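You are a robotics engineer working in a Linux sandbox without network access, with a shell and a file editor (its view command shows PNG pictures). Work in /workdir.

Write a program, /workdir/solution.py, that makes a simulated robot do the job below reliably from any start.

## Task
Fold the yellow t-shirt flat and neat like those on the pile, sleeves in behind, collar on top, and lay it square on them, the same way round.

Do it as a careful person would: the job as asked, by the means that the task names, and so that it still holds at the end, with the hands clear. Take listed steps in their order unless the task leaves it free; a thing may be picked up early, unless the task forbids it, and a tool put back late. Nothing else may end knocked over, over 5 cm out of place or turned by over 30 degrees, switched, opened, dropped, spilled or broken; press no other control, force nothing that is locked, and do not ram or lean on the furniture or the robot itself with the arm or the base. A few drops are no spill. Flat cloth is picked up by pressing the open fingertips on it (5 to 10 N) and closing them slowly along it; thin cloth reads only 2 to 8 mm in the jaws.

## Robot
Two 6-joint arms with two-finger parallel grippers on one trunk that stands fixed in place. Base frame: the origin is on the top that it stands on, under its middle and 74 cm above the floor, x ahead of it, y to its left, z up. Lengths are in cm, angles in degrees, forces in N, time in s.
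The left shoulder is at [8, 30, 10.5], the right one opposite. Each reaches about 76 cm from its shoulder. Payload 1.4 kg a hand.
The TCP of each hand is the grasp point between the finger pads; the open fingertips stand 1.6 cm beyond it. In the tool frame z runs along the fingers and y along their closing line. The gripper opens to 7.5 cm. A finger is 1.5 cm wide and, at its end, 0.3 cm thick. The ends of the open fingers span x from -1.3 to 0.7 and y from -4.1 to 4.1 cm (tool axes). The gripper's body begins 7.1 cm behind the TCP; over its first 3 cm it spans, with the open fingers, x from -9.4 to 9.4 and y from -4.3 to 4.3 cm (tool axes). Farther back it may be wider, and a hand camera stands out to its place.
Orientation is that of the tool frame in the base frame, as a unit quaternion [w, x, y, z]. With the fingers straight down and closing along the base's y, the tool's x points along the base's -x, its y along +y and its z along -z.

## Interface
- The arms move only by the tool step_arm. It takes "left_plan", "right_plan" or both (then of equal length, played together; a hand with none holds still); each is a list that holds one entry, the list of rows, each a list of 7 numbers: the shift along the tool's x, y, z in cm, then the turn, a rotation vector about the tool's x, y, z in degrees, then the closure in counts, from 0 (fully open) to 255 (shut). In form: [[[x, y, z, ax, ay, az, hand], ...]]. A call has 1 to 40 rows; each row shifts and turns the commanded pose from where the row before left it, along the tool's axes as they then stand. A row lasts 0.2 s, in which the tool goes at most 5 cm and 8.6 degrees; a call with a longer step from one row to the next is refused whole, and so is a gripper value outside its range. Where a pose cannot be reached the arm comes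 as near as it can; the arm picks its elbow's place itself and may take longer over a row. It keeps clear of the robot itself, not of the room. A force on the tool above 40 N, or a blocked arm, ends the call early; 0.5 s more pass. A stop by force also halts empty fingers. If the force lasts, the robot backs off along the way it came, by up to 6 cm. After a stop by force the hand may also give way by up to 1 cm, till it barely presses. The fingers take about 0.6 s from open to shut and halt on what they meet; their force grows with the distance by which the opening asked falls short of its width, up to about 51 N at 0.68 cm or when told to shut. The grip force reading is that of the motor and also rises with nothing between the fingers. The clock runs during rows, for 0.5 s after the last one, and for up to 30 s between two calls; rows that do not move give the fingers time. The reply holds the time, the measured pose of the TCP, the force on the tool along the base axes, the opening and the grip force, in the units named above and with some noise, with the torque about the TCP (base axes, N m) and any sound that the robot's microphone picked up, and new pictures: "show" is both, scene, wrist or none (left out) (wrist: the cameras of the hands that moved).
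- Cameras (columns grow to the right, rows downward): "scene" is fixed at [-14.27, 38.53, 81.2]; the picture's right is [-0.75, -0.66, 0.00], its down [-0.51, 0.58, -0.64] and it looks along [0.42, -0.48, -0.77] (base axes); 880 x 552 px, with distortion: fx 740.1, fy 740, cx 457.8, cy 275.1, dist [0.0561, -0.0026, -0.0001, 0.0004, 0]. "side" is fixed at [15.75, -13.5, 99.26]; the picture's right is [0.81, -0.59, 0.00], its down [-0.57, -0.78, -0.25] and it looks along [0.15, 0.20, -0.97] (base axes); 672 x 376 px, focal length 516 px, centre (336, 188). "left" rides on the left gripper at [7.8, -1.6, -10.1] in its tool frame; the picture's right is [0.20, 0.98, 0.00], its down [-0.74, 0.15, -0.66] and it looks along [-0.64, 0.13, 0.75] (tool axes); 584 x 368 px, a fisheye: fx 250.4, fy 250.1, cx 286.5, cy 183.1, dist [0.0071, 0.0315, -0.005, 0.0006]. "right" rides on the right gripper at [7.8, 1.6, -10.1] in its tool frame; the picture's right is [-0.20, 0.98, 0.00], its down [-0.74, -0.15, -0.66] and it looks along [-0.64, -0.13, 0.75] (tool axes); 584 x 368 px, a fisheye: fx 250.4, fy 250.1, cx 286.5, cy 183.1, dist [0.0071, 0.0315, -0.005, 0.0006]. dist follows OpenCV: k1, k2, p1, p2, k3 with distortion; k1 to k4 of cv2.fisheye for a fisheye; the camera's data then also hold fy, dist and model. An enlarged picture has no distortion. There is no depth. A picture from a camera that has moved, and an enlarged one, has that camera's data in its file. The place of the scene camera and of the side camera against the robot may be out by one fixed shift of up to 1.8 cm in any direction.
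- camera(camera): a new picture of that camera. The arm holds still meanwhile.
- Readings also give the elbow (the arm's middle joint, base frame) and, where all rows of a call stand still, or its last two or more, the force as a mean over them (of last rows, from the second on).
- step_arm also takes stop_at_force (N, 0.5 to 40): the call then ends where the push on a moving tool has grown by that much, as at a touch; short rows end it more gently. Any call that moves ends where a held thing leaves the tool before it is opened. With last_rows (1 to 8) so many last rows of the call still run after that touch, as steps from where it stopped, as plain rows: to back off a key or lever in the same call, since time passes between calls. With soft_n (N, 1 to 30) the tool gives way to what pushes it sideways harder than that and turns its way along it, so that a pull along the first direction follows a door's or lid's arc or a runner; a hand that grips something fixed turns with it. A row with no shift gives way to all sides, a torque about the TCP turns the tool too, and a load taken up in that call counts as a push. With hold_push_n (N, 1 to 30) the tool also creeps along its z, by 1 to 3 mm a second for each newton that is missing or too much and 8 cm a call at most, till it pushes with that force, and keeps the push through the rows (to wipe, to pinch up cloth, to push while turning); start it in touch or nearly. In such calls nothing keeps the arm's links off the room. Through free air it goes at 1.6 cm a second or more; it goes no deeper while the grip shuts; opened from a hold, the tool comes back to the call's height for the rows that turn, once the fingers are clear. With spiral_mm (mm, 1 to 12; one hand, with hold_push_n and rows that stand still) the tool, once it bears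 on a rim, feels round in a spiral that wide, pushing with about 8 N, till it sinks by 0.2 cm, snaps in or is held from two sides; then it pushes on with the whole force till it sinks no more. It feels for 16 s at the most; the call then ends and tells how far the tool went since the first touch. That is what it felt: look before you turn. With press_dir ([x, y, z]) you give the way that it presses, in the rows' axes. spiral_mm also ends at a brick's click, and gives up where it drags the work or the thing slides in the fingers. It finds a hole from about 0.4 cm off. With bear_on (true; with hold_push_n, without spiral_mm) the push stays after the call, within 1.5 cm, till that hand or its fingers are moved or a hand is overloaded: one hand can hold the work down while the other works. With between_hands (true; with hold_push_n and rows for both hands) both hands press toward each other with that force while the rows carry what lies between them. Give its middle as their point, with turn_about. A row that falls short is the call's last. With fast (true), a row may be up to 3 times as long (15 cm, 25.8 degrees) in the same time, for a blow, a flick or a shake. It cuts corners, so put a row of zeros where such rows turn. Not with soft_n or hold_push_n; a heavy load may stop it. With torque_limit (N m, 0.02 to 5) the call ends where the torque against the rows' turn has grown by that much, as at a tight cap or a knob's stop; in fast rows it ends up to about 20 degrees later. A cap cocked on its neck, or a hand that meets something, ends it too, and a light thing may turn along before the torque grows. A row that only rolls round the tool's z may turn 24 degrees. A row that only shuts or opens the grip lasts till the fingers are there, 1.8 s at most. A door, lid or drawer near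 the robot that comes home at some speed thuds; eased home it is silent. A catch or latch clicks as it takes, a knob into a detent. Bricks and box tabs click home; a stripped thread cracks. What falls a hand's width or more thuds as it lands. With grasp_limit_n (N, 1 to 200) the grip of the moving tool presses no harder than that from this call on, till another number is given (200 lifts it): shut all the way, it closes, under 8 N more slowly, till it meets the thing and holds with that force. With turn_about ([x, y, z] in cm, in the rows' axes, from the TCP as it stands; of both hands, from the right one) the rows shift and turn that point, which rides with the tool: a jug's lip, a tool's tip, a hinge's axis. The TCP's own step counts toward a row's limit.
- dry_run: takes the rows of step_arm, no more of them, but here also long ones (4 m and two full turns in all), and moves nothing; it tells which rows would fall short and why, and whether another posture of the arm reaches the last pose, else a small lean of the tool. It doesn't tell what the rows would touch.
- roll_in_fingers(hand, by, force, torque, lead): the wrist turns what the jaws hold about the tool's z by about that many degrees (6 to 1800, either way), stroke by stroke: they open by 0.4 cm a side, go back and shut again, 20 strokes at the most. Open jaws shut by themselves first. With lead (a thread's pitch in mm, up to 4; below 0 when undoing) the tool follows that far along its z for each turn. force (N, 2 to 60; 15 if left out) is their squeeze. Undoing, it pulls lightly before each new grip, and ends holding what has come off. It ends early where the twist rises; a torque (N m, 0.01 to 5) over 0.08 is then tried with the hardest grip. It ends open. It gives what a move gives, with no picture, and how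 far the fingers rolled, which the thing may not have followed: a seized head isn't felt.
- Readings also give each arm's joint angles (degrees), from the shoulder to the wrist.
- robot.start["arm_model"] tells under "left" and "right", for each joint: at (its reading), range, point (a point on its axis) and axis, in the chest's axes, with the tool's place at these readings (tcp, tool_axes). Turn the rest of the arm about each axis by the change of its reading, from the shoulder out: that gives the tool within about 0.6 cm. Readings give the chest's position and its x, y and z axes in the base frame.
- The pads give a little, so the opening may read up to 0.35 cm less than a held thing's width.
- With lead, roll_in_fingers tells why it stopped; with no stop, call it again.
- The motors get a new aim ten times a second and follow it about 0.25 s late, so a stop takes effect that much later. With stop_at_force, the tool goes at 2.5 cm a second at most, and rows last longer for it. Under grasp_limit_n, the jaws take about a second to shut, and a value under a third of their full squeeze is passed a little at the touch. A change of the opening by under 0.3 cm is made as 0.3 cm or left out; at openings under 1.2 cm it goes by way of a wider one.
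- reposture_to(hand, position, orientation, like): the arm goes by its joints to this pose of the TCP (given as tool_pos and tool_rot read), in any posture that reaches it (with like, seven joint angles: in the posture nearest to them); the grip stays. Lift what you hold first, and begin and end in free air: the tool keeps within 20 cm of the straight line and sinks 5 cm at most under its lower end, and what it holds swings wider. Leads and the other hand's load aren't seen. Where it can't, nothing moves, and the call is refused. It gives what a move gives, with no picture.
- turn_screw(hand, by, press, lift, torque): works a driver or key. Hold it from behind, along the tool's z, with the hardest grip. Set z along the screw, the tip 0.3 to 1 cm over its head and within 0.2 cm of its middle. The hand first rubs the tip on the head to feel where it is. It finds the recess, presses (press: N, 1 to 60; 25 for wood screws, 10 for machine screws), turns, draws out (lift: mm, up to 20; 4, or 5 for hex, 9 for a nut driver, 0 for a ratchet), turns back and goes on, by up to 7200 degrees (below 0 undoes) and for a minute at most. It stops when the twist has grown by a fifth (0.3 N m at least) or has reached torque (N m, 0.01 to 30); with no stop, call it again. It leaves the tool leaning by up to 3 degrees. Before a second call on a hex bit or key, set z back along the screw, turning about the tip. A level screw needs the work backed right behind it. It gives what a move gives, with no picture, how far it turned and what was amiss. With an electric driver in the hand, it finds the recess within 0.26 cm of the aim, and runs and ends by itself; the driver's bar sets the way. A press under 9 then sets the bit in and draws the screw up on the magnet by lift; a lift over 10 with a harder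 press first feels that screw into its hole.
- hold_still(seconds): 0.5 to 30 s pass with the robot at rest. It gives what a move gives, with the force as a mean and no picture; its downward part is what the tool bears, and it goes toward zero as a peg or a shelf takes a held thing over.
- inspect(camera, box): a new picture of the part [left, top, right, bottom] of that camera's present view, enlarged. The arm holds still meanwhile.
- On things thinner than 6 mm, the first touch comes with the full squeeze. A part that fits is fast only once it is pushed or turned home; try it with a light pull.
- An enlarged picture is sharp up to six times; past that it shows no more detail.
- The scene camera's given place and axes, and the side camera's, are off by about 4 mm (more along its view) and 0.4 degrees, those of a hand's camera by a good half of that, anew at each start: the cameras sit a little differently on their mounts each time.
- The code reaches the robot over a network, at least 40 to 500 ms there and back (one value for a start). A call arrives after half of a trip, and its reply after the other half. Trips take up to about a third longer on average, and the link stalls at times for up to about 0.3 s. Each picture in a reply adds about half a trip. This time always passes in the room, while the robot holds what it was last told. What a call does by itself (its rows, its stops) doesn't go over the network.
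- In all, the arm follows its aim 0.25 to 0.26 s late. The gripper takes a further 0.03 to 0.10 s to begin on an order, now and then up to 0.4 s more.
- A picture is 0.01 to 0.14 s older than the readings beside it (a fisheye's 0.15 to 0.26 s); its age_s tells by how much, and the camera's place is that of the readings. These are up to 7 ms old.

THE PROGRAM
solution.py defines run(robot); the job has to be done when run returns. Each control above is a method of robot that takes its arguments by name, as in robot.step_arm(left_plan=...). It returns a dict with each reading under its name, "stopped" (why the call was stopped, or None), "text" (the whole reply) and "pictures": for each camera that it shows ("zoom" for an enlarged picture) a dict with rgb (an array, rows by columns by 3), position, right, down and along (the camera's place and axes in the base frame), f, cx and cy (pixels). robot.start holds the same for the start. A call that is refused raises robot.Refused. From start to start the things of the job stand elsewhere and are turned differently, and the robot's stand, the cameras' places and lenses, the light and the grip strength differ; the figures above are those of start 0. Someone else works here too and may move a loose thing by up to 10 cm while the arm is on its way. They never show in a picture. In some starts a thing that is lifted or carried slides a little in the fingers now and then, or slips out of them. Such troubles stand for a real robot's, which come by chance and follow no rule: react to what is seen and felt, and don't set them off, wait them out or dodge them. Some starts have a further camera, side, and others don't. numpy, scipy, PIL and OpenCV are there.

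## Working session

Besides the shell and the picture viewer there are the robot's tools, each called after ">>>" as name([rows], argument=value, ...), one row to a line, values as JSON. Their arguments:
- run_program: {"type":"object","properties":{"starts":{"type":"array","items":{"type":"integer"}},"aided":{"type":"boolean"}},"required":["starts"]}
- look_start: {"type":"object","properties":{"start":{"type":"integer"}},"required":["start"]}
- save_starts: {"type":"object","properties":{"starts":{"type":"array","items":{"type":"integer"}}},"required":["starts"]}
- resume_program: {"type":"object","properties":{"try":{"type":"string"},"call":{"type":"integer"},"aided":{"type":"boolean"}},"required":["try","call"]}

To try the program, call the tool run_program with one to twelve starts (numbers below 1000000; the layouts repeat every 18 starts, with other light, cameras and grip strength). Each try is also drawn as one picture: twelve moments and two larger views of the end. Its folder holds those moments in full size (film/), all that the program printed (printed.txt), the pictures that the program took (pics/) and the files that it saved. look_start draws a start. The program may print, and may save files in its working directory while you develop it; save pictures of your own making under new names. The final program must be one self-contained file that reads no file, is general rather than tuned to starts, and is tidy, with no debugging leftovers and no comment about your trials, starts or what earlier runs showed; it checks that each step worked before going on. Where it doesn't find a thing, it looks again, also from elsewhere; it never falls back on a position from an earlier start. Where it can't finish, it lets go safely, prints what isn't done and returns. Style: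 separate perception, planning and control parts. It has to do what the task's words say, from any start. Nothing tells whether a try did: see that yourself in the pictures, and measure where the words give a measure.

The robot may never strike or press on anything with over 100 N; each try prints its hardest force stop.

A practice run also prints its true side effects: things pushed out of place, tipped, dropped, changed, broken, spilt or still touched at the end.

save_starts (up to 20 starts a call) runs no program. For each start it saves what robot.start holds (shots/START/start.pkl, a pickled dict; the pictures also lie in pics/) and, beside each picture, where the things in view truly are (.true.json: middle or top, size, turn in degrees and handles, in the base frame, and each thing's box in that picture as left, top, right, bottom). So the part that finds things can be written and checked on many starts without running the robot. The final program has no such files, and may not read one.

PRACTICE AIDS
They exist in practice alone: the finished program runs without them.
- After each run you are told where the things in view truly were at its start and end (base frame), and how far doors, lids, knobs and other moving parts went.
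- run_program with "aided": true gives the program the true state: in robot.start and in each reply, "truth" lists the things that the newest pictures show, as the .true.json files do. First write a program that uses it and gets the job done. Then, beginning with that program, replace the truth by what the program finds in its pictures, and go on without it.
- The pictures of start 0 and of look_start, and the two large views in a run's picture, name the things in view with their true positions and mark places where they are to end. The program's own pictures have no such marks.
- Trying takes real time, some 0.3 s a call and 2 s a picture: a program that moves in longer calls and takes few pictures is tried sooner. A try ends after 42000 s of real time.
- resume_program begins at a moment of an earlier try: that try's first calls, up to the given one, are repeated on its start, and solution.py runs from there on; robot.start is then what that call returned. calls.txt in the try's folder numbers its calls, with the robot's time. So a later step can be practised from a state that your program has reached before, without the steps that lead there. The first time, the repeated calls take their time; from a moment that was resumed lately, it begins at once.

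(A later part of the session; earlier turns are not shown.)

```bash
cd /workdir && cat src/a_model.py src/dev.py
```

```text
"""Spread out the yellow t-shirt, fold it like those on the pile and lay it on them.

Lengths are in cm and angles in degrees, in the robot's base frame. The file has four parts:
models (robot, cameras, shirt), perception, planning and control.
"""
import itertools
from copy import copy
from dataclasses import dataclass, replace

import cv2
import numpy as np
from scipy import ndimage, optimize
from scipy.spatial import cKDTree
from scipy.spatial.transform import Rotation

# ======================================================================================
# Models
# ======================================================================================

HANDS = ("left", "right")
SIDE = {"left": 1, "right": -1}
UP = np.array([0.0, 0.0, 1.0])
FINGERS_DOWN = np.diag([-1.0, 1.0, -1.0])
TIP_IN_TOOL = np.array([-0.3, 0.0, 1.6])
FULL_GAP = 7.5
SHUT_FINGERS = np.array([[x, side * y, z] for side in (1, -1) for x, y, z in
                         ((1.0, 0.6, 1.9), (-1.6, 0.6, 1.9), (1.8, 3.3, -4.5), (-5.0, 3.3, -4.5), (-6.0, 4.8, -7.5), (2.0, 4.8, -10.5))])

# Upright parts of the stand (x, y, height, radius), and the plates under the arms.
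POSTS = np.array([[0, 0, 3, 5.8], [0, 0, 70, 2.5], [6, 30, 10, 6.0], [6, -30, 10, 6.0]])
POLE_LEAN = 0.16
PLATE_X, PLATE_Y = (2.4, 9.6), (20.0, 40.0)

# Balls (x, y, z, radius) that enclose the left hand's fingers, body and camera, in the tool frame.
FINGER_BALLS = 4
HAND_BALLS = np.array([[-0.3, 2.5, -0.5, 1.8], [-0.3, -2.5, -0.5, 1.8], [-2.5, 3, -5.2, 2.8], [-2.5, -3, -5.2, 2.8],
                       [-4.4, 2.8, -8.4, 3.6], [-4.4, -2.8, -8.4, 3.6], [-4.4, 0, -13, 3.4],
                       [2.5, -0.9, -11.6, 1.6], [8.8, -1.7, -11.4, 2.2]])


def length(v):
    return np.linalg.norm(v, axis=-1)


def unit(v):
    return np.asarray(v, float) / np.maximum(length(v), 1e-9)[..., None]


def angle_of(v):
    return np.degrees(np.arctan2(v[..., 1], v[..., 0]))


def heading(angle):
    return np.stack([np.cos(np.radians(angle)), np.sin(np.radians(angle))], -1)


def wrapped(angle, period=360.0):
    return (angle + period / 2) % period - period / 2


def turned(points, angle):
    """Plane points turned about the origin."""
    points = np.asarray(points, float)
    return points[..., :1] * heading(angle) + points[..., 1:2] * heading(angle + 90)


def at_height(points, z):
    points = np.asarray(points, float)[..., :2]
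    return np.concatenate([points, np.full_like(points[..., :1], z)], -1)


def grid_of(*axes):
    """All combinations of these values, one to a row."""
    return np.stack(np.meshgrid(*axes), -1).reshape(-1, len(axes))


def matrix_of(quaternion):
    return Rotation.from_quat(np.roll(quaternion, -1)).as_matrix()


def resampled(line, step):
    """Points at even steps along a polyline."""
    line = np.asarray(line, float)
    run = np.r_[0, np.cumsum(length(np.diff(line, axis=0)))]
    count = max(int(round(run[-1] / step)), 2)
    stops = (np.arange(count) + 0.5) * run[-1] / count
    return np.stack([np.interp(stops, run, column) for column in line.T], -1)


class Chain:
    """Closed-form kinematics and rough shape of one arm. Poses are given at the fingertips."""

    def __init__(self, hand, model, chest):
        live = [i for i, axis in enumerate(model["axis"]) if np.any(axis)]
        point, axis = np.array(model["point"])[live] + chest, unit(np.array(model["axis"])[live])
        tool = Rotation.from_matrix(np.array(model["tool_axes"]).T).as_matrix()
        tip = np.array(model["tcp"]) + chest + tool @ TIP_IN_TOOL
        wrist = point[5] + axis[5] * ((point[4] - point[5]) @ axis[5])
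        self.range = np.array(model["range"])[live]
        self.foot = point[0, :2]
        self.shoulder = length((point[1] - point[0])[:2]), point[1, 2]
        self.links = length(np.diff([*point[1:4], wrist], axis=0))
        self.wrist_in_tool = tool.T @ (wrist - tip)
        self.hand_balls = HAND_BALLS[:, :3] * [1, SIDE[hand], 1] - TIP_IN_TOOL
        self.radii = np.r_[HAND_BALLS[:, 3], 3.8, 4.0, 4.4, 3.8, 3.8, 4.4, 5.5, 3.8, 3.8, 3.8, 4.2]
        self.sign = np.sign([axis[0, 2], 1, 1, 1, np.cross(axis[4], tool[:, 2]) @ axis[3], -axis[5] @ tool[:, 2]])
        self.zero = np.array(model["at"])[live] - self._solve(tip, tool)[0]

    def _solve(self, tip, rot):
        """Joint angles and the places of the joints from wrist to shoulder; NaN where out of reach."""
        wrist = tip + rot @ self.wrist_in_tool
        flat = wrist[..., :2] - self.foot
        out = at_height(unit(flat), 0.0)
        along = rot[..., 2]
        pitch = np.arctan2((along * out).sum(-1), along[..., 2]) % (2 * np.pi)
        swing = np.arcsin(np.clip(along[..., 1] * out[..., 0] - along[..., 0] * out[..., 1], -1, 1))

        def ray(tilt):
            return out * np.sin(tilt)[..., None] + UP * np.cos(tilt)[..., None]

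        hinge = ray(pitch + np.pi / 2)
        roll = np.arctan2((rot[..., 1] * hinge).sum(-1), (rot[..., 0] * hinge).sum(-1))
        a, b, c = self.links
        r = length(flat) - self.shoulder[0] - c * np.sin(pitch)
        z = wrist[..., 2] - self.shoulder[1] - c * np.cos(pitch)
        with np.errstate(invalid="ignore"):
            elbow = np.arccos((r * r + z * z - a * a - b * b) / (2 * a * b))
        upper = np.arctan2(r, z) - np.arctan2(b * np.sin(elbow), a + b * np.cos(elbow))
        angles = np.stack([np.arctan2(flat[..., 1], flat[..., 0]), upper, elbow, pitch - upper - elbow, swing, roll], -1)
        shoulder = at_height(self.foot, self.shoulder[1]) + self.shoulder[0] * out
        places = wrist, wrist - 5.5 * hinge, wrist - c * ray(pitch), shoulder + a * ray(upper), shoulder
        return np.degrees(angles) * self.sign, places, ray(upper + elbow - np.pi / 2)

    def slack(self, tip, rot):
        """Degrees left to the nearest joint limit; negative where a pose is out of reach."""
        angles = self._solve(tip, rot)[0]
        room = np.minimum(angles + self.zero - self.range[:, 0], self.range[:, 1] - angles - self.zero).min(-1)
        return np.nan_to_num(np.minimum(room, (angles[..., 2] - 14) / 3), nan=-99.0)

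    def balls(self, tip, rot):
        """Centres of the balls that enclose hand and arm."""
        _, (wrist, motor, end, elbow, shoulder), crest = self._solve(tip, rot)
        links = (end, elbow + 5 * crest), (elbow, shoulder)
        arm = [wrist, motor] + [a + share * (b - a) for a, b in links for share in (0, 0.25, 0.5, 0.75)] + [shoulder]
        hand = tip[..., None, :] + self.hand_balls @ np.swapaxes(rot, -1, -2)
        return np.concatenate([hand, np.stack(arm, -2)], -2)

    def clearance(self, balls):
        """Least gap of hand and forearm to the stand, and of the hand to its own upper arm."""
        hand, free = len(HAND_BALLS), len(self.radii) - 4
        offset = balls[..., :free, None, :] - POSTS[:, :3]
        offset[..., 2] = np.maximum(offset[..., 2], 0)
        stand = length(offset) - POSTS[:, 3] - self.radii[:free, None]
        own = length(balls[..., :hand, None, :] - balls[..., None, free:, :]) - self.radii[:hand, None] - self.radii[free:]
        return np.minimum(stand.min((-2, -1)), own.min((-2, -1)))

    def bearing(self, point):
        return angle_of(np.asarray(point, float)[..., :2] - self.foot)


class View:
    """One picture with its camera."""

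    def __init__(self, picture, shift=0.0):
        self.rgb = picture["rgb"]
        self.pos = np.array(picture["position"], float) + shift
        self.axes = np.array([picture["right"], picture["down"], picture["along"]], float)
        self.focal = np.array([picture["f"], picture.get("fy", picture["f"])], float)
        self.centre = np.array([picture["cx"], picture["cy"]], float)
        self.dist = np.array(picture.get("dist", np.zeros(5)), float)
        self.fisheye = picture.get("model") == "fisheye"
        self.clear = np.ones(self.rgb.shape[:2], np.float32)

    def block(self, corners):
        """Marks as hidden what lies behind the solid with these corners."""
        pixels = self.project(corners, np.pi / 2)
        cv2.fillConvexPoly(self.clear, cv2.convexHull(np.rint(pixels).astype(np.int32)), 0)

    def moved(self, pivot, rot, place):
        """The same picture, with its camera turned about a point and carried along with it to a new place."""
        view = copy(self)
        view.pos, view.axes = place + rot @ (self.pos - pivot), self.axes @ rot.T
        return view

    def corrected(self, change):
        """The same picture, with a rotation vector and a shift added to its camera's pose."""
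        return self.moved(self.pos, Rotation.from_rotvec(change[:3], degrees=True).as_matrix(), self.pos + change[3:])

    def project(self, points, widest=1.0):
        """Pixels of points in space; far outside the picture for points out of view."""
        d = (np.asarray(points, float) - self.pos) @ self.axes.T
        k = self.dist
        if self.fisheye:
            r = np.maximum(length(d[..., :2]), 1e-9)
            a = np.arctan2(r, d[..., 2])
            a2 = a * a
            xy = d[..., :2] * (a * (1 + a2 * (k[0] + a2 * (k[1] + a2 * (k[2] + a2 * k[3])))) / r)[..., None]
            ahead = a < widest
        else:
            x, y = np.moveaxis(d[..., :2] / np.maximum(d[..., 2:], 1), -1, 0)
            r2 = np.minimum(x * x + y * y, 4)
            s = 1 + r2 * (k[0] + r2 * (k[1] + r2 * k[4]))
            xy = np.stack([x * s + 2 * k[2] * x * y + k[3] * (r2 + 2 * x * x),
                           y * s + k[2] * (r2 + 2 * y * y) + 2 * k[3] * x * y], -1)
            ahead = d[..., 2] > 1
        return np.where(ahead[..., None], xy * self.focal + self.centre, -1e4)

    def on_plane(self, pixels, z):
        """Where the rays through these pixels meet the level plane at height z."""
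        pixels = np.asarray(pixels, float)
        camera = np.array([[self.focal[0], 0, self.centre[0]], [0, self.focal[1], self.centre[1]], [0, 0, 1]])
        undistort = cv2.fisheye.undistortPoints if self.fisheye else cv2.undistortPoints
        rays = at_height(undistort(pixels.reshape(-1, 1, 2), camera, self.dist).reshape(pixels.shape), 1.0) @ self.axes
        return (self.pos + rays * (z - self.pos[2]) / np.minimum(rays[..., 2:], -1e-3))[..., :2]


class Pattern:
    """The rim of a shirt: x runs from the collar down its length, y across from the middle."""

    def __init__(self, half, dip):
        """Takes the edges of one half, from the lower end up to the neck, and the depth of the neckline."""
        mirrored = [np.array(edge[::-1]) * [1, -1] for edge in half[::-1]]
        end = [mirrored[-1][-1], half[0][0]]
        neck = [NECK, (0.8 * dip, 2.8), (dip, 0.0), (0.8 * dip, -2.8), mirrored[0][0]]
        edges = [resampled(edge, 1.0) for edge in [end, *half, neck, *mirrored]]
        self.middle = np.array([half[0][0][0] / 2, 0.0])
        self.points = np.concatenate(edges)
        self.normals = np.concatenate([turned(unit(np.gradient(edge, axis=0)), -90) for edge in edges])
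        self.edge = np.concatenate([np.full(len(edge), i) for i, edge in enumerate(edges)])
        self.corners = np.flatnonzero(self.edge != np.roll(self.edge, 1))
        self.tree = cKDTree(self.points)

    def outside(self, points):
        """How far points lie outside the rim; negative inside it."""
        nearest = self.tree.query(points)[1]
        return ((points - self.points[nearest]) * self.normals[nearest]).sum(-1)


SHIRT_LENGTH, FOLDED_LENGTH, FOLDED_WIDTH = 43.2, 22.9, 18.9
PILE_HEIGHT, PILE_RIM_HEIGHT, PACKET_RIM_HEIGHT = 4.2, 2.8, 1.6
NECK, SLEEVE_TIP, CUFF_END, ARMPIT, HEM = (0.0, 5.1), (11.0, 25.1), (19.1, 19.7), (17.6, 16.2), (SHIRT_LENGTH, 16.2)
PRINT = np.array([17.0, 0.0])
OPEN = Pattern([[HEM, ARMPIT], [ARMPIT, CUFF_END], [CUFF_END, SLEEVE_TIP], [SLEEVE_TIP, (4.4, 13.5), (1.7, 6.9), NECK]], 1.2)
FOLDED = Pattern([[(FOLDED_LENGTH, FOLDED_WIDTH / 2), (1.8, FOLDED_WIDTH / 2)], [(1.8, FOLDED_WIDTH / 2), NECK]], 0.0)

import time, os, sys
_log = None
def log(*a):
    global _log
    _log = _log or open("log.txt", "w")
    np.set_printoptions(precision=1, suppress=True, linewidth=200)
    print(*a, file=_log, flush=True)
TRUTH = {}
PILE = {}
CAP, REDO = 260, False
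_p = [0]
def log_picture(camera, reply):
    _p[0] += 1
    log(f"      picture {_p[0]} {camera} t={reply.get('time')}")
def true_pile():
    a = PILE["yaw"] - 90
    return Slab(np.array(PILE["centre"][:2]) - FOLDED_LENGTH / 2 * heading(a), a)
def around(p, r=18):
    c = np.rint(p); return (c[0] - r, c[0] + r, c[1] - r, c[1] + r)
def keep_pile(plan, m):
    text = f"pile {m.score:.0f} {m.fit.mean():.2f}"
    if PILE: t = true_pile(); text += f" {t.local(m.place(FOLDED.middle)) - FOLDED.middle} {wrapped(m.angle - t.angle):.1f}"
    keep(plan, None, m, text=text, box=around(np.clip(m.place(FOLDED.middle), (-1, -66), (46, 66))))
def keep_laid(plan, outline, slab, ref):
    keep(plan, outline, slab=slab, text=f"laid {ref.local(slab.middle()) - [ref.length / 2, 0]} {wrapped(slab.angle - ref.angle):.0f} P{print_area(outline, slab):.0f}", box=around(ref.middle(), 20), k=4, also=ref)
    local_truth()
def check_cap(job, step, cap=None):
    if step == job.open_up and job.arms.reading["time"] > (CAP if cap is None or REDO else cap): raise Unfinished("cap")
def local_truth():
    if PILE:
        t = true_pile(); log("   ON PILE", t.local(np.array(TRUTH["own_corners"] + [TRUTH["neck"]])).round(1).tolist(), {k: v for k, v in TRUTH.items() if k not in ("name", "own_corners", "neck", "box")})
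def log_truth(r):
    for t in r.get("truth", []):
        if "teal" in t["name"] and (t["centre"], t["yaw"]) != (PILE.get("centre"), PILE.get("yaw")):
            PILE.update(t); log("      truth pile", t["centre"], t["yaw"])
    t = [t for t in r.get("truth", []) if t["name"].startswith("yellow")]
    if t and t[0].get("own_corners") != TRUTH.get("own_corners"):
        TRUTH.update(t[0])
        log("      truth", t[0].get("own_corners"), "neck", t[0].get("neck"), "open", t[0].get("lies_open"), "top", t[0].get("top_z"))
def sketch(plan, outline=None, match=None, grasps=(), text="", box=(2, 54, -36, 36), k=2, truth=None, slab=None, also=None):
    i0, i1 = [int((v - GRID_ORIGIN[0]) / CELL) for v in box[:2]]; j0, j1 = [int((v - GRID_ORIGIN[1]) / CELL) for v in box[2:]]
    im = cv2.resize(plan.rgb[i0:i1 + 1, j0:j1 + 1][::-1, ::-1, ::-1].copy(), None, fx=k, fy=k, interpolation=cv2.INTER_CUBIC)
    px = lambda p: (int(round((box[3] - p[1]) / CELL * k + k / 2)), int(round((box[1] - p[0]) / CELL * k + k / 2)))
    if outline is not None:
        for p, s in zip(outline.rim[::2], outline.sure[::2]): cv2.circle(im, px(p), 0, (255, 255, 255) if s else (0, 0, 255), -1)
    if match is not None:
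        for p, f in zip(match.place((OPEN if len(match.fit) == len(OPEN.points) else FOLDED).points), match.fit): cv2.circle(im, px(p), 2 if f > .5 else 1, (0, 255, 0) if f > .5 else (255, 0, 255), -1)
    if slab is not None:
        cv2.polylines(im, [np.array([px(p) for p in slab.place(np.array([[0, -.5], [1, -.5], [1, .5], [0, .5]]) * [slab.length, slab.width])])], True, (255, 0, 255), 1)
        text += f" {slab.length:.1f}x{slab.width:.1f} tp{slab.taper:.1f} sk{slab.skew:.1f} ov{slab.overhang:.1f} f{slab.fill:.2f} c{slab.collar:.1f}"
        log("   slab", slab.origin, round(float(slab.angle), 1), text)
    if also is not None:
        cv2.polylines(im, [np.array([px(p) for p in also.place(np.array([[0, -.5], [1, -.5], [1, .5], [0, .5]]) * [also.length, also.width])])], True, (0, 255, 0), 1)
    for g in grasps:
        d = heading(g.closing) * g.gap / 2
        cv2.line(im, px(g.point - d), px(g.point + d), (0, 0, 255), 2)
    truth = truth or TRUTH
    if truth.get("own_corners"):
        for n, p in zip("hhssn", truth["own_corners"] + [truth["neck"]]): cv2.putText(im, n, (px(p)[0] - 4, px(p)[1] + 4), 0, .5, (0, 0, 0), 1)
    cv2.putText(im, text, (4, im.shape[0] - 8), 0, .55, (0, 0, 0), 3); cv2.putText(im, text, (4, im.shape[0] - 8), 0, .55, (255, 255, 255), 1)
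    return im
_n = [0]
def keep(plan, outline=None, match=None, grasps=(), text="", **k):
    _n[0] += 1
    cv2.imwrite(f"s{_n[0]:02d}.jpg", sketch(plan, outline, match, grasps, text, **k))
    np.savez_compressed(f"s{_n[0]:02d}.npz", rgb=plan.rgb, seen=plan.seen, truth=np.array(TRUTH["own_corners"] + [TRUTH["neck"]] if TRUTH.get("own_corners") else []))
    log(f"== s{_n[0]:02d}", text, [(g.point, round(float(g.closing)), g.gap) for g in grasps])
def start_number():
    try: return int(os.getcwd().split("start")[-1].split("_")[0])
    except ValueError: return 0
```

```bash
cd /workdir && cat src/b_percept.py
```

```text
# ======================================================================================
# Perception
# ======================================================================================

CELL = 0.25
GRID_ORIGIN = np.array([-20.0, -85.0])
GRID = GRID_ORIGIN + CELL * np.moveaxis(np.indices((340, 680)), 0, -1)
TABLE_TINT = 0.78, 1.21


def sampled(image, pixels):
    pixels = np.asarray(pixels, np.float32)
    rows = pixels.reshape(-1, pixels.shape[-2], 2)
    return cv2.remap(image, rows[..., 0], rows[..., 1], cv2.INTER_LINEAR).reshape(pixels.shape[:-1] + image.shape[2:])


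def on_grid(layer, points):
    """Values of a plan-view layer at points of the table plane."""
    cells = np.clip(np.rint((np.asarray(points)[..., :2] - GRID_ORIGIN) / CELL).astype(int), 0, np.array(layer.shape[:2]) - 1)
    return layer[cells[..., 0], cells[..., 1]]


def grown(mask, by):
    """The mask widened by so many cm, or narrowed if that is negative."""
    disc = cv2.getStructuringElement(cv2.MORPH_ELLIPSE, (2 * int(round(abs(by) / CELL)) + 1,) * 2)
    return (cv2.dilate if by > 0 else cv2.erode)(mask.astype(np.uint8), disc) > 0


def largest_patch(mask):
    labels, count = ndimage.label(mask)
    return labels == 1 + np.argmax(np.bincount(labels.ravel())[1:]) if count else mask


def hull_of(mask):
    corners = cv2.convexHull(cv2.findNonZero(mask.astype(np.uint8)))
    return cv2.fillConvexPoly(np.zeros(mask.shape, np.uint8), corners, 1) > 0


def depth_of(mask):
    """For each cell, how far it lies inside the mask."""
    return CELL * cv2.distanceTransform(mask.astype(np.uint8), cv2.DIST_L2, 5)


def area_of(mask):
    return np.count_nonzero(mask) * CELL ** 2


def balanced(rgb):
    """The picture without its colour cast, judged by the blue table."""
    r, g, b = (rgb[::4, ::4].reshape(-1, 3).astype(np.float32) + 4).T
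    table = (r > 0.64 * g) & (r < 0.95 * g) & (b > g) & (b < 1.5 * g) & (b > 1.2 * r) & (g > 45) & (b < 250)
    if table.sum() < 200:
        return rgb
    gain = [TABLE_TINT[0] / np.median(r[table] / g[table]), 1, TABLE_TINT[1] / np.median(b[table] / g[table])]
    return np.clip(rgb * np.float32(gain / np.max(gain)), 0, 255).astype(np.uint8)


class Colours:
    """Colour classes of a picture, from ratios that do not depend on its brightness."""

    def __init__(self, rgb):
        r, g, b = np.moveaxis(cv2.GaussianBlur(rgb.astype(np.float32), (0, 0), 0.7) + 4, -1, 0)
        self.value = np.maximum(np.maximum(r, g), b)
        self.yellow = (b < 0.58 * g) & (g > 0.62 * r) & (g < 1.06 * r) & (r > 35)
        self.warm = (b < 0.85 * g) & (g > 0.55 * r) & (g < 1.1 * r) & (r > 30)
        self.orange = (g < 0.58 * r) & (b < 0.5 * r) & (r > 60)
        self.teal = (r < 0.65 * g) & (b < 1.14 * g) & (b > 0.72 * g) & (g > 30)
        self.blue = (b > 1.08 * g) & (g > 1.08 * r) & (b > 1.27 * r) & (b > 35)
        self.pale = (b > 0.78 * g) & (r > 0.85 * b) & (g > 0.8 * r)


def camera_shift(view):
    """How far a fixed camera truly stands from its given place, judged by the dark plates under the arms."""
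    points, normals = [], []
    for side in (1, -1):
        for x in np.arange(PLATE_X[0] + 0.6, PLATE_X[1] - 0.5, 0.4):
            points += [(x, side * PLATE_Y[0]), (x, side * PLATE_Y[1])]
            normals += [(0, -side), (0, side)]
        for y in np.r_[PLATE_Y[0] + np.arange(0.6, 7, 0.6), PLATE_Y[1] - np.arange(0.6, 7, 0.6)]:
            points += [(PLATE_X[0], side * y), (PLATE_X[1], side * y)]
            normals += [(-1, 0), (1, 0)]
    points, normals = at_height(points, 0.2), at_height(normals, 0.0)
    rgb = view.rgb.astype(np.float32)
    blue = cv2.GaussianBlur(np.maximum(rgb[..., 2] - rgb[..., 0], 0), (0, 0), 0.7)
    dark = cv2.GaussianBlur((rgb.max(-1) < 110).astype(np.float32), (0, 0), 0.7)
    best = np.zeros(3)
    for span, step, gap in ((3.0, 0.5, 0.5), (0.6, 0.15, 0.25)):
        axis = np.arange(-span, span + 1e-6, step)
        shifts = best + grid_of(axis, axis, axis)
        inner = view.project(points - gap * normals - shifts[:, None])
        outer = view.project(points + gap * normals - shifts[:, None])
        score = (np.maximum(sampled(blue, outer) - sampled(blue, inner), 0) * sampled(dark, inner)).sum(1)
        best = shifts[np.argmax(score / max(score.max(), 1) - 0.004 * (shifts ** 2).sum(1))]
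    return best


def unblocked(view, balls):
    """Picture mask that is 1 where none of the balls (x, y, z, radius) or the stand is in the way."""
    mask = view.clear.copy()
    stand = [(x - POLE_LEAN * z, y, z, 0.8 * radius) for x, y, top, radius in POSTS for z in np.arange(0, top + 1, 2.0)]
    for *centre, radius in [*balls, *stand]:
        depth = (centre - view.pos) @ view.axes[2]
        if depth > 1:
            pixel = view.project(centre)
            cv2.circle(mask, (int(pixel[0]), int(pixel[1])), int((radius + 0.7) * view.focal[0] / depth), 0, -1)
    return mask


class PlanView:
    """The table from straight above, put together from several pictures; earlier ones take precedence."""

    def __init__(self, views, balls, z=0.4):
        self.rgb = np.zeros(GRID.shape[:2] + (3,), np.uint8)
        self.seen = np.zeros(GRID.shape[:2], bool)
        self.z = z
        for view in views:
            self.add(view, balls)

    def add(self, view, balls):
        pixels = view.project(at_height(GRID, self.z))
        new = (sampled(unblocked(view, balls), pixels) > 0.99) & ~self.seen
        self.rgb[new] = sampled(balanced(view.rgb), pixels)[new]
        self.seen |= new


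def find_table(plan):
    """Front edge (x), right edge and left edge (y) of the blue top, as far as it is seen."""
    top = grown(grown(Colours(plan.rgb).blue & plan.seen, -1.5), 1.5)
    top &= largest_patch(grown(top, 12))
    edges = []
    for axis, way in ((0, 1), (1, -1), (1, 1)):
        ends = np.where(top, way * GRID[..., axis], -np.inf).max(axis)
        edges.append(way * np.sort(ends)[-int(8 / CELL)])
    return edges


@dataclass
class Outline:
    """The shirt from above: its region, its rim (anticlockwise, in steps of RIM_STEP, at height z) and its print."""
    mask: np.ndarray
    rim: np.ndarray
    normals: np.ndarray
    sure: np.ndarray
    printed: np.ndarray
    z: float

    def corners(self, reach=3.0):
        """Indices of the rim's outward corners, with the angle and the inward direction along the whole rim."""
        count = int(reach / RIM_STEP)
        back, ahead = np.roll(self.rim, count, 0) - self.rim, np.roll(self.rim, -count, 0) - self.rim
        angle = (angle_of(back) - angle_of(ahead)) % 360
        sharpest = angle == ndimage.minimum_filter1d(angle, 2 * count - 1, mode="wrap")
        return np.flatnonzero(sharpest & (angle < 155) & self.sure), angle, heading(angle_of(ahead) + angle / 2)


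RIM_STEP = 0.5


def outline_of(mask, seen, ink, z):
    contour = max(cv2.findContours(mask.astype(np.uint8), cv2.RETR_EXTERNAL, cv2.CHAIN_APPROX_NONE)[0], key=len)
    rim = ndimage.gaussian_filter1d(GRID_ORIGIN + CELL * contour[:, 0, ::-1], 1.2, axis=0, mode="wrap")
    rim = resampled(np.r_[rim, rim[:1]], RIM_STEP)
    normals = turned(unit(np.roll(rim, -2, 0) - np.roll(rim, 2, 0)), -90)
    return Outline(mask, rim, normals, on_grid(grown(seen, -0.75), rim), ink & grown(mask, -1.0), z)


def find_shirt(plan, table, folded=False):
    """The outline of the yellow shirt on the table (a mask), or None. A folded one is taken to run straight where it is hidden."""
    colours = Colours(plan.rgb)
    core = grown(grown(colours.yellow & plan.seen & table, -0.25), 0.25)
    core &= largest_patch(grown(core, 1.5))
    if area_of(core) < 60:
        return None
    core = ndimage.binary_propagation(core, mask=colours.yellow & plan.seen & grown(table, 4))
    filled = ndimage.binary_fill_holes(core | (grown(core, 0.25) & colours.warm & table))
    bright = colours.value > 0.75 * np.median(colours.value[core])
    ink = (colours.pale & bright | colours.orange) & plan.seen & grown(grown(filled, 4), -4)
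    ink = grown(grown(ink, -0.25), 0.25) & grown(table, -0.5)
    mask = largest_patch(ndimage.binary_fill_holes(grown(grown(filled | ink, 0.25), -0.25)))
    if folded:
        mask |= hull_of(mask) & ~plan.seen
    return outline_of(mask, plan.seen, ink | colours.blue, plan.z)


@dataclass
class Frame:
    """A shirt's own axes on the table: from the middle of its collar end, x runs down its length."""
    origin: np.ndarray
    angle: float

    def place(self, points):
        return self.origin + turned(points, self.angle)

    def local(self, points):
        return turned(np.asarray(points)[..., :2] - self.origin, -self.angle)


@dataclass
class Match(Frame):
    """A placing of the flat pattern on an outline; fit tells for each pattern point how well it lies on the rim."""
    fit: np.ndarray
    score: float


def likely_placings(pattern, rim, normals, count=70):
    """Origins and angles of the pattern that many pairs of like-turned rim and pattern points vote for."""
    turn = angle_of(normals)[:, None] - angle_of(pattern.normals)
    corner = rim.min(0) - 35
    size = (rim.max(0) + 36 - corner).astype(int)
    found = []
    for angle in range(0, 360, 4):
        i, j = np.nonzero(np.abs(wrapped(turn - angle)) < 12)
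        cells = np.rint(rim[i] - turned(pattern.points[j] - pattern.middle, angle) - corner).astype(int)
        weight = 1 / np.sqrt(np.bincount(pattern.edge))[pattern.edge[j]]
        votes = np.bincount(cells[:, 0] * size[1] + cells[:, 1], weight, size.prod()).reshape(size)
        votes = cv2.GaussianBlur(votes.astype(np.float32), (0, 0), 0.8)
        peaks = np.argwhere((votes == cv2.dilate(votes, np.ones((5, 5)))) & (votes > 0.75 * votes.max()))
        found += [(votes[tuple(p)], *(corner + p - turned(pattern.middle, angle)), angle) for p in peaks]
    found = np.array(sorted(found, reverse=True)[:count])
    return found[:, 1:3], found[:, 3]


def settle(points, normals, outline, origins, angles):
    """Shifts and turns each placing of a shape till it lies best on the rim. Returns origins, angles and the fit of each point."""
    rim = outline.rim[outline.sure]
    tree = cKDTree(np.c_[rim, 3 * outline.normals[outline.sure]])
    for slack in (1.5, 1.2, 0.9, 0.7, 0.7, 0.7):
        arms, facing = turned(points, angles[:, None]), turned(normals, angles[:, None])
        gap, nearest = tree.query(np.concatenate([origins[:, None] + arms, 3 * facing], -1), distance_upper_bound=3)
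        fit = np.exp(-0.5 * (gap / slack) ** 2)
        miss = ((rim[nearest % len(rim)] - origins[:, None] - arms) * facing).sum(-1)
        slope = np.concatenate([facing, (turned(arms, 90) * facing).sum(-1, keepdims=True)], -1)
        step = np.linalg.solve(np.einsum("kn,kni,knj->kij", fit, slope, slope) + np.diag([1, 1, 100]),
                               np.einsum("kn,kni->ki", fit * miss, slope)[..., None])[..., 0]
        origins, angles = origins + step[:, :2], angles + np.degrees(step[:, 2])
    return origins, angles, np.minimum(1.25 * fit, 1)


def match_pattern(pattern, outline, print_bonus=3.0):
    """The distinct ways in which part of the pattern fits the outline, best first."""
    placings = likely_placings(pattern, outline.rim[outline.sure], outline.normals[outline.sure])
    cloth, ink = GRID[::6, ::6][outline.mask[::6, ::6]], GRID[outline.printed]
    matches = []
    for origin, angle, row in zip(*settle(pattern.points, pattern.normals, outline, *placings)):
        match = Match(origin, angle, row, 0.0)
        edges = (np.sqrt(np.bincount(pattern.edge, row) + 1) - 1).sum()
        corners = (row[pattern.corners - 2] * row[pattern.corners + 1]).sum()
        match.score = 2 * edges + 2 * corners + 8 * (pattern.outside(match.local(cloth)) < 0.5).mean()
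        if len(ink) > 50 and length(match.local(ink.mean(0)) - PRINT) < 5:
            match.score += print_bonus
        matches.append(match)
    distinct = []
    for match in sorted(matches, key=lambda m: -m.score):
        if all(abs(wrapped(match.angle - m.angle)) > 15 or length(match.origin - m.origin) > 6 for m in distinct):
            distinct.append(match)
    return distinct


def recognise(outline):
    """The match of the open pattern, if one is clearly the best; else None."""
    best, *others = match_pattern(OPEN, outline)
    return best if best.score > max([25.5] + [match.score for match in others]) + 2.5 else None


def follow(frame, before, part, after, shift):
    """The frame of a part of the rim (a mask of its points) that should have moved by about this shift; None if it lies elsewhere."""
    origins, angles, fit = settle(frame.local(before.rim[part]), turned(before.normals[part], -frame.angle), after,
                                  frame.origin + np.outer([1.0, 0.5, 0.0], shift), np.full(3, frame.angle))
    best = np.argmax(fit.sum(1) - np.arange(3))
    return Frame(origins[best], angles[best]) if fit[best].sum() * RIM_STEP > 10 else None


def print_area(outline, frame):
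    """How much of the print shows, where it belongs."""
    return area_of(outline.printed & (length(frame.local(GRID) - PRINT) < 9))


def local_shift(outline, frame, part, reach):
    """How far a part of the pattern (a mask of its points) has to be shifted, in the frame's axes, to lie on the rim."""
    axis = np.arange(-reach, reach + 0.01, 0.2)
    shifts = grid_of(axis, axis)
    tree = cKDTree(np.c_[frame.local(outline.rim), turned(outline.normals, -frame.angle)])
    gaps = tree.query(np.c_[OPEN.points, OPEN.normals][part] + np.c_[shifts, 0 * shifts][:, None])[0]
    return shifts[np.argmin(np.minimum(gaps, 1.2).mean(1) + 0.01 * length(shifts))]


@dataclass
class Slab(Frame):
    """A folded shirt as a rectangle, with what spoils that shape."""
    length: float = FOLDED_LENGTH
    width: float = FOLDED_WIDTH
    taper: float = 0.0
    skew: float = 0.0
    overhang: float = 0.0
    fill: float = 1.0
    collar: float = 0.0

    def middle(self):
        return self.place([self.length / 2, 0])

    def moved(self, middle, angle):
        return replace(self, origin=middle - self.length / 2 * heading(angle), angle=angle)

    def flaw(self, wanted_length):
        """Its worst fault, as a multiple of what is allowed."""
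        faults = [self.length - wanted_length, self.width - FOLDED_WIDTH, self.taper, self.skew, self.overhang, 1 - self.fill, self.collar]
        return (np.abs(faults) / [1.8, 2.0, 2.8, 2.8, 1.5, 0.11, 1.8]).max()

    def outside(self, points):
        """How far points lie outside the rectangle; negative inside it."""
        size = np.array([self.length, self.width])
        return (abs(self.local(points) - [self.length / 2, 0]) - size / 2).max(-1)


def median_line(x, y):
    """Slope and offset of a line through points, unmoved by a few strays."""
    i, j = np.nonzero(x[:, None] - x > 3)
    slope = np.median((y[i] - y[j]) / (x[i] - x[j])) if len(i) else 0.0
    return slope, np.median(y - slope * x)


def folded_edge(outline, frame, side):
    """How far a shirt's folded side lies from its middle line at the collar and at the hem, and by how much it bulges."""
    (x, y), facing = (frame.local(outline.rim) * [1, side]).T, side * turned(outline.normals, -frame.angle)[:, 1]
    slope, offset = median_line(x[facing > 0.8], y[facing > 0.8])
    return offset + slope * np.array([0, SHIRT_LENGTH]), (y - slope * x - offset).max()


def fit_slab(outline, angle):
    """The rectangle of a folded shirt whose length runs from the collar roughly in this direction."""
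    frame = Frame(GRID[outline.mask].mean(0), angle)
    for _ in range(3):
        (x, y), facing = frame.local(outline.rim).T, turned(outline.normals, -frame.angle)
        sides = [(side * facing[:, 1] > 0.8) & (side * y > 0) for side in (1, -1)]
        (left_slope, left), (right_slope, right) = (median_line(x[side], y[side]) for side in sides)
        frame = Frame(frame.place([0, (left + right) / 2]), frame.angle + np.degrees((left_slope + right_slope) / 2))
    end = (facing[:, 0] > 0.8) & (x > 0)
    skew, far = median_line(y[end], x[end])
    near = np.sort(x)[2]
    slab = Slab(frame.place([near, 0]), frame.angle, far - near, left - right)
    slab.taper, slab.skew = (left_slope - right_slope) * slab.length, skew * slab.width
    slab.overhang = slab.outside(outline.rim).max()
    slab.fill = outline.mask[slab.outside(GRID) < 0].mean()
    slab.collar = local_shift(outline, slab, length(OPEN.points) < 7.5, 4.6)[1]
    return slab


def pile_outline(plan):
    """The outline of the teal shirt on top of the pile, or None."""
    colours = Colours(plan.rgb)
    teal = grown(grown(colours.teal & plan.seen, -0.25), 0.25)
    teal &= largest_patch(grown(grown(teal, -0.5), 3))
    if area_of(teal) < 40:
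        return None
    ink = colours.pale & (colours.value > 1.1 * np.median(colours.value[teal])) | colours.orange
    outline = outline_of(hull_of(teal), plan.seen & ~colours.yellow & grown(teal, 3), ink, plan.z)
    return outline if outline.sure.sum() > 20 else None


def find_pile(plan, angle=None):
    """The match of the folded pattern that agrees best with the pile's rim and print, and roughly with this angle; or None."""
    outline = pile_outline(plan)
    matches = match_pattern(FOLDED, outline, 12.0) if outline else []
    return next((match for match in matches if angle is None or abs(wrapped(match.angle - angle)) < 40), None)


def camera_error(view, pile):
    """The correction of a hand camera's pose with which the pile appears in its true shape and at its known place."""
    outline = pile_outline(PlanView([view], [], PILE_RIM_HEIGHT))
    pixels = view.project(at_height(outline.rim[outline.sure], outline.z))

    def misfit(change):
        return np.r_[FOLDED.outside(pile.local(view.corrected(change).on_plane(pixels, outline.z))), 0.08 * change]

    def slopes(change):
        return np.array([misfit(change + step) - misfit(change - step) for step in np.eye(6) / 4]).T * 2

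    return optimize.least_squares(misfit, np.zeros(6), slopes, loss="soft_l1", f_scale=0.5, max_nfev=20).x


def moved_pile(plan, pile):
    """Where the pile now stands if it shows well outside its known place; else None."""
    beside = pile.outside(GRID)
    stray = grown(Colours(plan.rgb).teal & plan.seen & (beside > 1.5) & (beside < 14), -0.5)
    return find_pile(plan, pile.angle) if area_of(stray) > 12 else None
```

```bash
cd /workdir && sed -n 1,300p src/c_plan.py
```

```text
# ======================================================================================
# Planning
# ======================================================================================

ARM_SPACE_X = (-19.0, 54.5)
PACKET_LENGTH = 22.0  # The shirt is folded to this length; it grows a little as it is turned over.
SCOOP_SLANT, SCOOP_DEPTH = 45.0, 6.5


@dataclass(frozen=True)
class Aim:
    """A hand's goal: fingertip place, turn about the vertical, lean of the fingers toward x and y, and opening."""
    pos: np.ndarray
    yaw: float = 0.0
    lean: tuple = (0.0, 0.0)
    gap: float = 0.0

    @staticmethod
    def of(vector):
        return Aim(vector[:3], vector[3], tuple(vector[4:6]), vector[6])

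    def vector(self):
        return np.r_[self.pos, self.yaw, self.lean, self.gap]

    def to(self, pos=None, **changes):
        return replace(self, pos=np.array(self.pos if pos is None else pos, float), **changes)

    def raised(self, by, **changes):
        return self.to(self.pos + by * UP, **changes)

    def carried(self, pivot, place, turn):
        """The shut hand, moved along with a point of the table plane to a new place and turned about it."""
        return Aim(place + at_height(turned(self.pos[:2] - pivot, turn), 0.0), self.yaw + turn, tuple(turned(self.lean, turn)))


@dataclass(frozen=True)
class Leg:
    """A stretch of motion to these aims; with swing it goes round the arms' feet instead of straight."""
    aims: dict
    speed: float = 45.0
    seconds: float = 0.2
    swing: bool = False


@dataclass(frozen=True)
class Grasp:
    """A pinch on the cloth: its middle, the direction of the closing line, and the opening to begin with."""
    point: np.ndarray
    closing: float
    gap: float


def leaning(lean):
    lean = np.radians(lean)
    axis = np.stack([lean[..., 1], -lean[..., 0], 0 * lean[..., 0]], -1)
    return Rotation.from_rotvec(axis.reshape(-1, 3)).as_matrix().reshape(axis.shape + (3,))


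def orientation(yaws, leans):
    return leaning(leans) @ Rotation.from_rotvec(yaws[:, None] * UP, degrees=True).as_matrix() @ FINGERS_DOWN


def orient(chain, aims, tilts=np.arange(0.0, 150.0, 1.5)):
    """Tool orientations for aim vectors, tilted outward as far as the arm's reach demands; the tilt is inf if none will do."""
    rots = leaning(unit(aims[:, :2] - chain.foot)[:, None] * tilts[:, None]) @ orientation(aims[:, 3], aims[:, 4:6])[:, None]
    slack = chain.slack(aims[:, None, :3], rots)
    best, rows = np.argmax(np.minimum(slack, 4.0), axis=1), np.arange(len(aims))
    return rots[rows, best], np.where(slack[rows, best] > 1, tilts[best], np.inf)


def between(chain, start, end, shares, swing):
    """Aim vectors at these shares of the way, which runs straight or, with swing, round the arm's foot."""
    aims = start + shares[:, None] * (end - start)
    if swing:
        ends = np.array([start[:2], end[:2]])
        radius = np.interp(shares, (0, 1), length(ends - chain.foot))
        aims[:, :2] = chain.foot + radius[:, None] * heading(np.interp(shares, (0, 1), chain.bearing(ends)))
    return aims


def nearer_hand(place):
    return "left" if place[1] > 0 else "right"


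def off_the_foot(chain, place, radius):
    """The place, moved forward if need be to lie this far from the arm's foot."""
    least = chain.foot[0] + np.sqrt(max(radius ** 2 - (place[1] - chain.foot[1]) ** 2, 0))
    return np.array([max(place[0], least), place[1], place[2]])


class Site:
    """The table top, the part of it where the fingers can work, and the lane between its side edge and the pile."""

    def __init__(self, edges, pile=None):
        self.front, right, left = edges
        x, y = GRID[..., 0], GRID[..., 1]
        self.table = (x < self.front) & (y > right) & (y < left)
        self.taken = pile.outside(GRID) < 3.0 if pile else np.zeros_like(self.table)
        stand = (length(GRID[..., None, :] - POSTS[:, :2]) < POSTS[:, 3] + 6.5).any(-1)
        self.free = grown(self.table & ~stand & ~self.taken, -0.75)
        others = y[self.taken & (x > PLATE_X[1])]
        self.lane = np.max(np.r_[others[others < 0] + 3, right, -32]), np.min(np.r_[others[others > 0] - 3, left, 32])
        self.far = min(self.front, 48.0)
        self.centre = np.array([self.far - 16, self.middle(46)])

    def middle(self, span):
        """The y nearest to straight ahead at which something this wide fits into the lane."""
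        low, high = self.lane[0] + span / 2, self.lane[1] - span / 2
        return np.clip(0, low, high) if low < high else (low + high) / 2


class Postures:
    """Picks turns and leans of the hands that the arms can take without meeting the stand or each other."""

    def __init__(self, chains, site):
        self.chains, self.site = chains, site

    def _judge(self, hand, aims, tilts):
        """The cost of each aim vector (inf where it cannot be taken) and the arm's balls there."""
        chain = self.chains[hand]
        rots, tilt = orient(chain, aims, tilts)
        balls = chain.balls(aims[:, :3], rots)
        inside = (balls[..., 0] - chain.radii > ARM_SPACE_X[0]) & (balls[..., 0] + chain.radii < ARM_SPACE_X[1])
        ground = 0.5 + (PILE_HEIGHT + 0.5) * on_grid(self.site.taken, np.nan_to_num(balls))
        inside[:, FINGER_BALLS:] &= (balls[..., 2] - chain.radii > ground)[:, FINGER_BALLS:]
        room, roll = chain.clearance(balls), abs(aims[:, 3] - chain.bearing(aims))
        cost = 0.3 * tilt + 6 * np.maximum(4 - room, 0) + 0.5 * np.maximum(roll - 95, 0)
        return np.where((room > 1.5) & (roll < 150) & inside.all(-1), cost, np.inf), balls

    def _gap(self, left, right):
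        radii = self.chains["left"].radii
        return (length(left[..., :, None, :] - right[..., None, :, :]) - radii - radii[:, None]).min((-2, -1))

    def strains(self, hand, aims, exact=False):
        """The cost of each of these aims; with exact, no tilt for the sake of reach is allowed."""
        return self._judge(hand, np.array([aim.vector() for aim in aims]), np.arange(0.0, 1 if exact else 61, 3))[0]

    def strain(self, hand, aims, exact=False):
        return self.strains(hand, aims, exact).max()

    def facing(self, hand, place, yaw):
        """This yaw, give or take full turns, as the wrist takes it at that place."""
        bearing = self.chains[hand].bearing(place)
        return bearing + wrapped(yaw - bearing)

    def pressing(self, hand, aim):
        """The aim, so far under the surface that the soft arm presses on it with a few newtons."""
        return aim.raised(-min(0.35 + (length(aim.pos[:2] - self.chains[hand].foot) / 35) ** 2, 2.0))

    def splayed(self, aims):
        """The cost and the aims of two hands, leant toward each other just so far that their bodies keep clear."""
        extra = grid_of(*2 * [np.arange(-12, 43, 6)])
        line = unit(aims["left"].pos - aims["right"].pos)[:2]
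        cost, rows, balls = 0.2 * abs(extra).sum(1), {}, []
        for hand, lean in zip(HANDS, extra.T):
            rows[hand] = np.tile(aims[hand].vector(), (len(extra), 1))
            rows[hand][:, 4:6] -= SIDE[hand] * lean[:, None] * line
            strain, shape = self._judge(hand, rows[hand], np.arange(0.0, 50, 3))
            cost = cost + strain
            balls.append(shape)
        cost = np.where(self._gap(*balls) > 2.5, cost, np.inf)
        best = np.argmin(np.minimum(cost, 1e3 + abs(extra).sum(1)))
        return cost[best], {hand: Aim.of(rows[hand][best]) for hand in HANDS}

    def _ways(self, hand, start, end):
        """The best few ways by one stop between two aim vectors: their costs, stops, and the arm's balls along them."""
        chain, shares, stops, detours = self.chains[hand], np.arange(1, 7) / 6, [], []
        for travelled, rolled, wider in itertools.product((0.5, 0.15, 0.85), (0.5, 0.0, 1.0), (0, 5, -5, 10, -10)):
            stop = between(chain, start, end, np.array([travelled]), True)[0]
            stop[:2] += wider * unit(stop[:2] - chain.foot)
            stop[2] = max(stop[2], min(max(start[2], end[2]), 13.0))
            stop[3:6] = start[3:6] + rolled * (end - start)[3:6]
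            stops.append(stop)
            detours.append(abs(wider) + 10 * abs(travelled - 0.5) + 10 * abs(rolled - 0.5))
        aims = np.array([[between(chain, start, stop, shares, True), between(chain, stop, end, shares, True)] for stop in stops])
        strain, balls = self._judge(hand, aims.reshape(-1, len(start)), np.arange(0.0, 120, 6))
        cost = np.minimum(strain, 150).reshape(len(stops), -1).sum(1) / 3 + detours
        order = np.argsort(cost)[:14]
        return cost[order], np.array(stops)[order], balls.reshape(len(stops), -1, *balls.shape[1:])[order]

    def route(self, starts, ends):
        """Two legs through free air from the aims of both hands to the new aims of one or both."""
        costs, stops, balls = zip(*(self._ways(hand, starts[hand].vector(), ends.get(hand, starts[hand]).vector()) for hand in HANDS))
        crowding = np.nan_to_num(np.maximum(2.5 - self._gap(balls[0][:, None], balls[1]), 0)).sum(-1)
        picks = np.unravel_index(np.argmin(costs[0][:, None] + costs[1] + 20 * crowding), crowding.shape)
        middle = {hand: Aim.of(rows[i]) for hand, rows, i in zip(HANDS, stops, picks) if hand in ends}
        return [Leg(middle, 60, swing=True), Leg(ends, 60, swing=True)]

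    def _shortlist(self, hand, aims, cost, tilts):
        strain, balls = self._judge(hand, aims, tilts)
        cost = cost + strain
        order = np.argsort(cost)[:min(150, np.isfinite(cost).sum())]
        return aims[order], cost[order], balls[order]

    def _cheapest(self, options):
        """The total cost and the aims of the best options that keep clear of each other; (inf, None) if there are none."""
        if any(len(cost) == 0 for _, cost, _ in options.values()):
            return np.inf, None
        picks = dict.fromkeys(options, 0)
        if len(options) == 2:
            (_, left_cost, left), (_, right_cost, right) = (options[hand] for hand in HANDS)
            best = np.inf
            for i in range(len(left)):
                if left_cost[i] + right_cost[0] >= best:
                    break
                clear = np.flatnonzero(self._gap(left[i], right) > 2.2)
                if len(clear) and left_cost[i] + right_cost[clear[0]] < best:
                    best, picks = left_cost[i] + right_cost[clear[0]], {"left": i, "right": clear[0]}
            if best == np.inf:
                return np.inf, None
        return (sum(options[hand][1][i] for hand, i in picks.items()),
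                {hand: Aim.of(options[hand][0][i]) for hand, i in picks.items()})

    def for_pinch(self, grasps, turn=0.0, twist_cost=1.0):
        """Aims with both fingertips level on the table, leaving the wrists room to turn the cloth afterwards."""
        options = {}
        for hand, grasp in grasps.items():
            twist, lean = grid_of(np.arange(-180, 180, 10), np.arange(-45, 61, 7.5)).T
            yaw = self.facing(hand, grasp.point, grasp.closing - 90 + twist)
            aims = np.tile(Aim(at_height(grasp.point, 0.0), gap=grasp.gap).vector(), (len(yaw), 1))
            aims[:, 3], aims[:, 4:6] = yaw, heading(yaw) * lean[:, None]
            tips = [grasp.point + side * (grasp.gap / 2 + 0.3) * heading(yaw + 90) for side in (1, -1)]
            cost = twist_cost * abs(wrapped(twist, 180)) + 0.5 * abs(lean) + sum(60 * ~on_grid(self.site.table, tip) for tip in tips)
            cost = np.where(on_grid(self.site.taken, tips).any(0), np.inf, cost)
            cost = cost + 0.1 * abs(yaw + turn + 20 * SIDE[hand])
            options[hand] = self._shortlist(hand, aims, cost, np.zeros(1))
        return self._cheapest(options)

    def share(self, grasps):
        """Gives one or two grasps to the hands that take them best. Returns their aims, or None."""
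        results = []
        for hands in (HANDS, HANDS[::-1]):
            given = dict(zip(hands, grasps))
            turn = wrapped(90 - angle_of(given["left"].point - given["right"].point)) if len(given) == 2 else 0.0
            cost, aims = self.for_pinch(given, turn) if abs(turn) < 115 else (np.inf, None)
            results.append((cost + 0.5 * abs(turn) - 0.3 * sum(SIDE[h] * g.point[1] for h, g in given.items()), aims))
        return min(results, key=lambda result: result[0])[1]

    def near(self, wishes):
        """The free aims nearest to these; a place too near the stand is moved forward."""
        for forward in range(0, 12, 2):
            options = {}
            for hand, wish in wishes.items():
                change = grid_of(np.arange(-135, 136, 15), *2 * [np.arange(-30, 31, 15)])
                aims = np.tile(wish.vector(), (len(change), 1))
                aims[:, :3] = off_the_foot(self.chains[hand], wish.pos, 14.0) + [forward, 0, 0]
                aims[:, 3:6] += change
                cost = abs(change[:, 0]) + 1.2 * length(change[:, 1:])
                options[hand] = self._shortlist(hand, aims, cost, np.arange(0.0, 150.0, 6.0))
            aims = self._cheapest(options)[1]
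            if aims:
                return aims
        return wishes

    def abreast(self, span, yaws, x, z):
        """Both hands at this x and z, so far apart across the table."""
        middle = self.site.middle(span + 3)
        return self.near({hand: Aim(np.array([x, middle + SIDE[hand] * span / 2, z]), yaws[hand]) for hand in HANDS})

    def lookout(self, cameras, slab):
        """The aim from which the nearer hand's camera (a view in the tool's frame) best shows this slab from above."""
        hand = nearer_hand(slab.middle())
        camera = cameras[hand]
        poses = grid_of(self.chains[hand].bearing(slab.middle()) + np.arange(-105, 106, 15), *2 * [np.arange(-45, 46, 15)])
        rots = orientation(poses[:, 0], poses[:, 1:])
        offsets = grid_of(*2 * [np.arange(-12, 13, 4)])
        tips = at_height(slab.middle() + offsets[:, None], 39.0) - rots @ camera.pos
        rim = at_height(slab.place(FOLDED.middle + 1.4 * (FOLDED.points[::4] - FOLDED.middle)), PILE_HEIGHT + 1)
        shown = sampled(camera.clear, camera.project((rim - tips[..., None, :]) @ rots).reshape(len(offsets), -1, 2))
        cost = 150 * (1 - shown.reshape(tips.shape[:2] + (-1,)).mean(-1)) + length(offsets)[:, None]
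        offset, pose = np.unravel_index(np.argsort(cost, axis=None)[:8000], cost.shape)
        aims = np.c_[tips[offset, pose], poses[pose], np.zeros(len(pose))]
        return self._cheapest({hand: self._shortlist(hand, aims, cost[offset, pose], np.zeros(1))})[1] or self.near({hand: Aim.of(aims[0])})

    def close_look(self, pile):
        """An aim low over the pile, where errors of the arm's readings shift its camera and its fingertips alike."""
        hand, place = nearer_hand(pile.middle()), pile.place([pile.length / 2, -4.0])
        yaw = self.facing(hand, place, pile.angle + 90)
        return self.near({hand: Aim(at_height(place, PILE_HEIGHT + 5), yaw, tuple(-10 * heading(yaw)))})


def edge_grasp(point, inward, depth):
    """A pinch across the rim, with the inner finger this far on the cloth."""
    gap = min(depth + 2.0, FULL_GAP)
    return Grasp(point + (depth - gap / 2) * inward, angle_of(inward), gap)


def usable_corners(outline, site):
    index, angle, inward = outline.corners()
    index = index[on_grid(site.free, outline.rim[index] + 1.5 * inward[index])]
    return outline.rim[index], inward[index], angle[index]


def corner_grasps(outline, site, released, depth, rng):
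    """Choices of one or two pinches on an unrecognised shirt, best first, given where the hands last let go of it.

    What hung lowest lies farthest from there, and is a true corner of the shirt."""
    points, inward, angle = usable_corners(outline, site)
    merit = rng.normal(0, 0.5, len(points)) - 0.04 * angle
```

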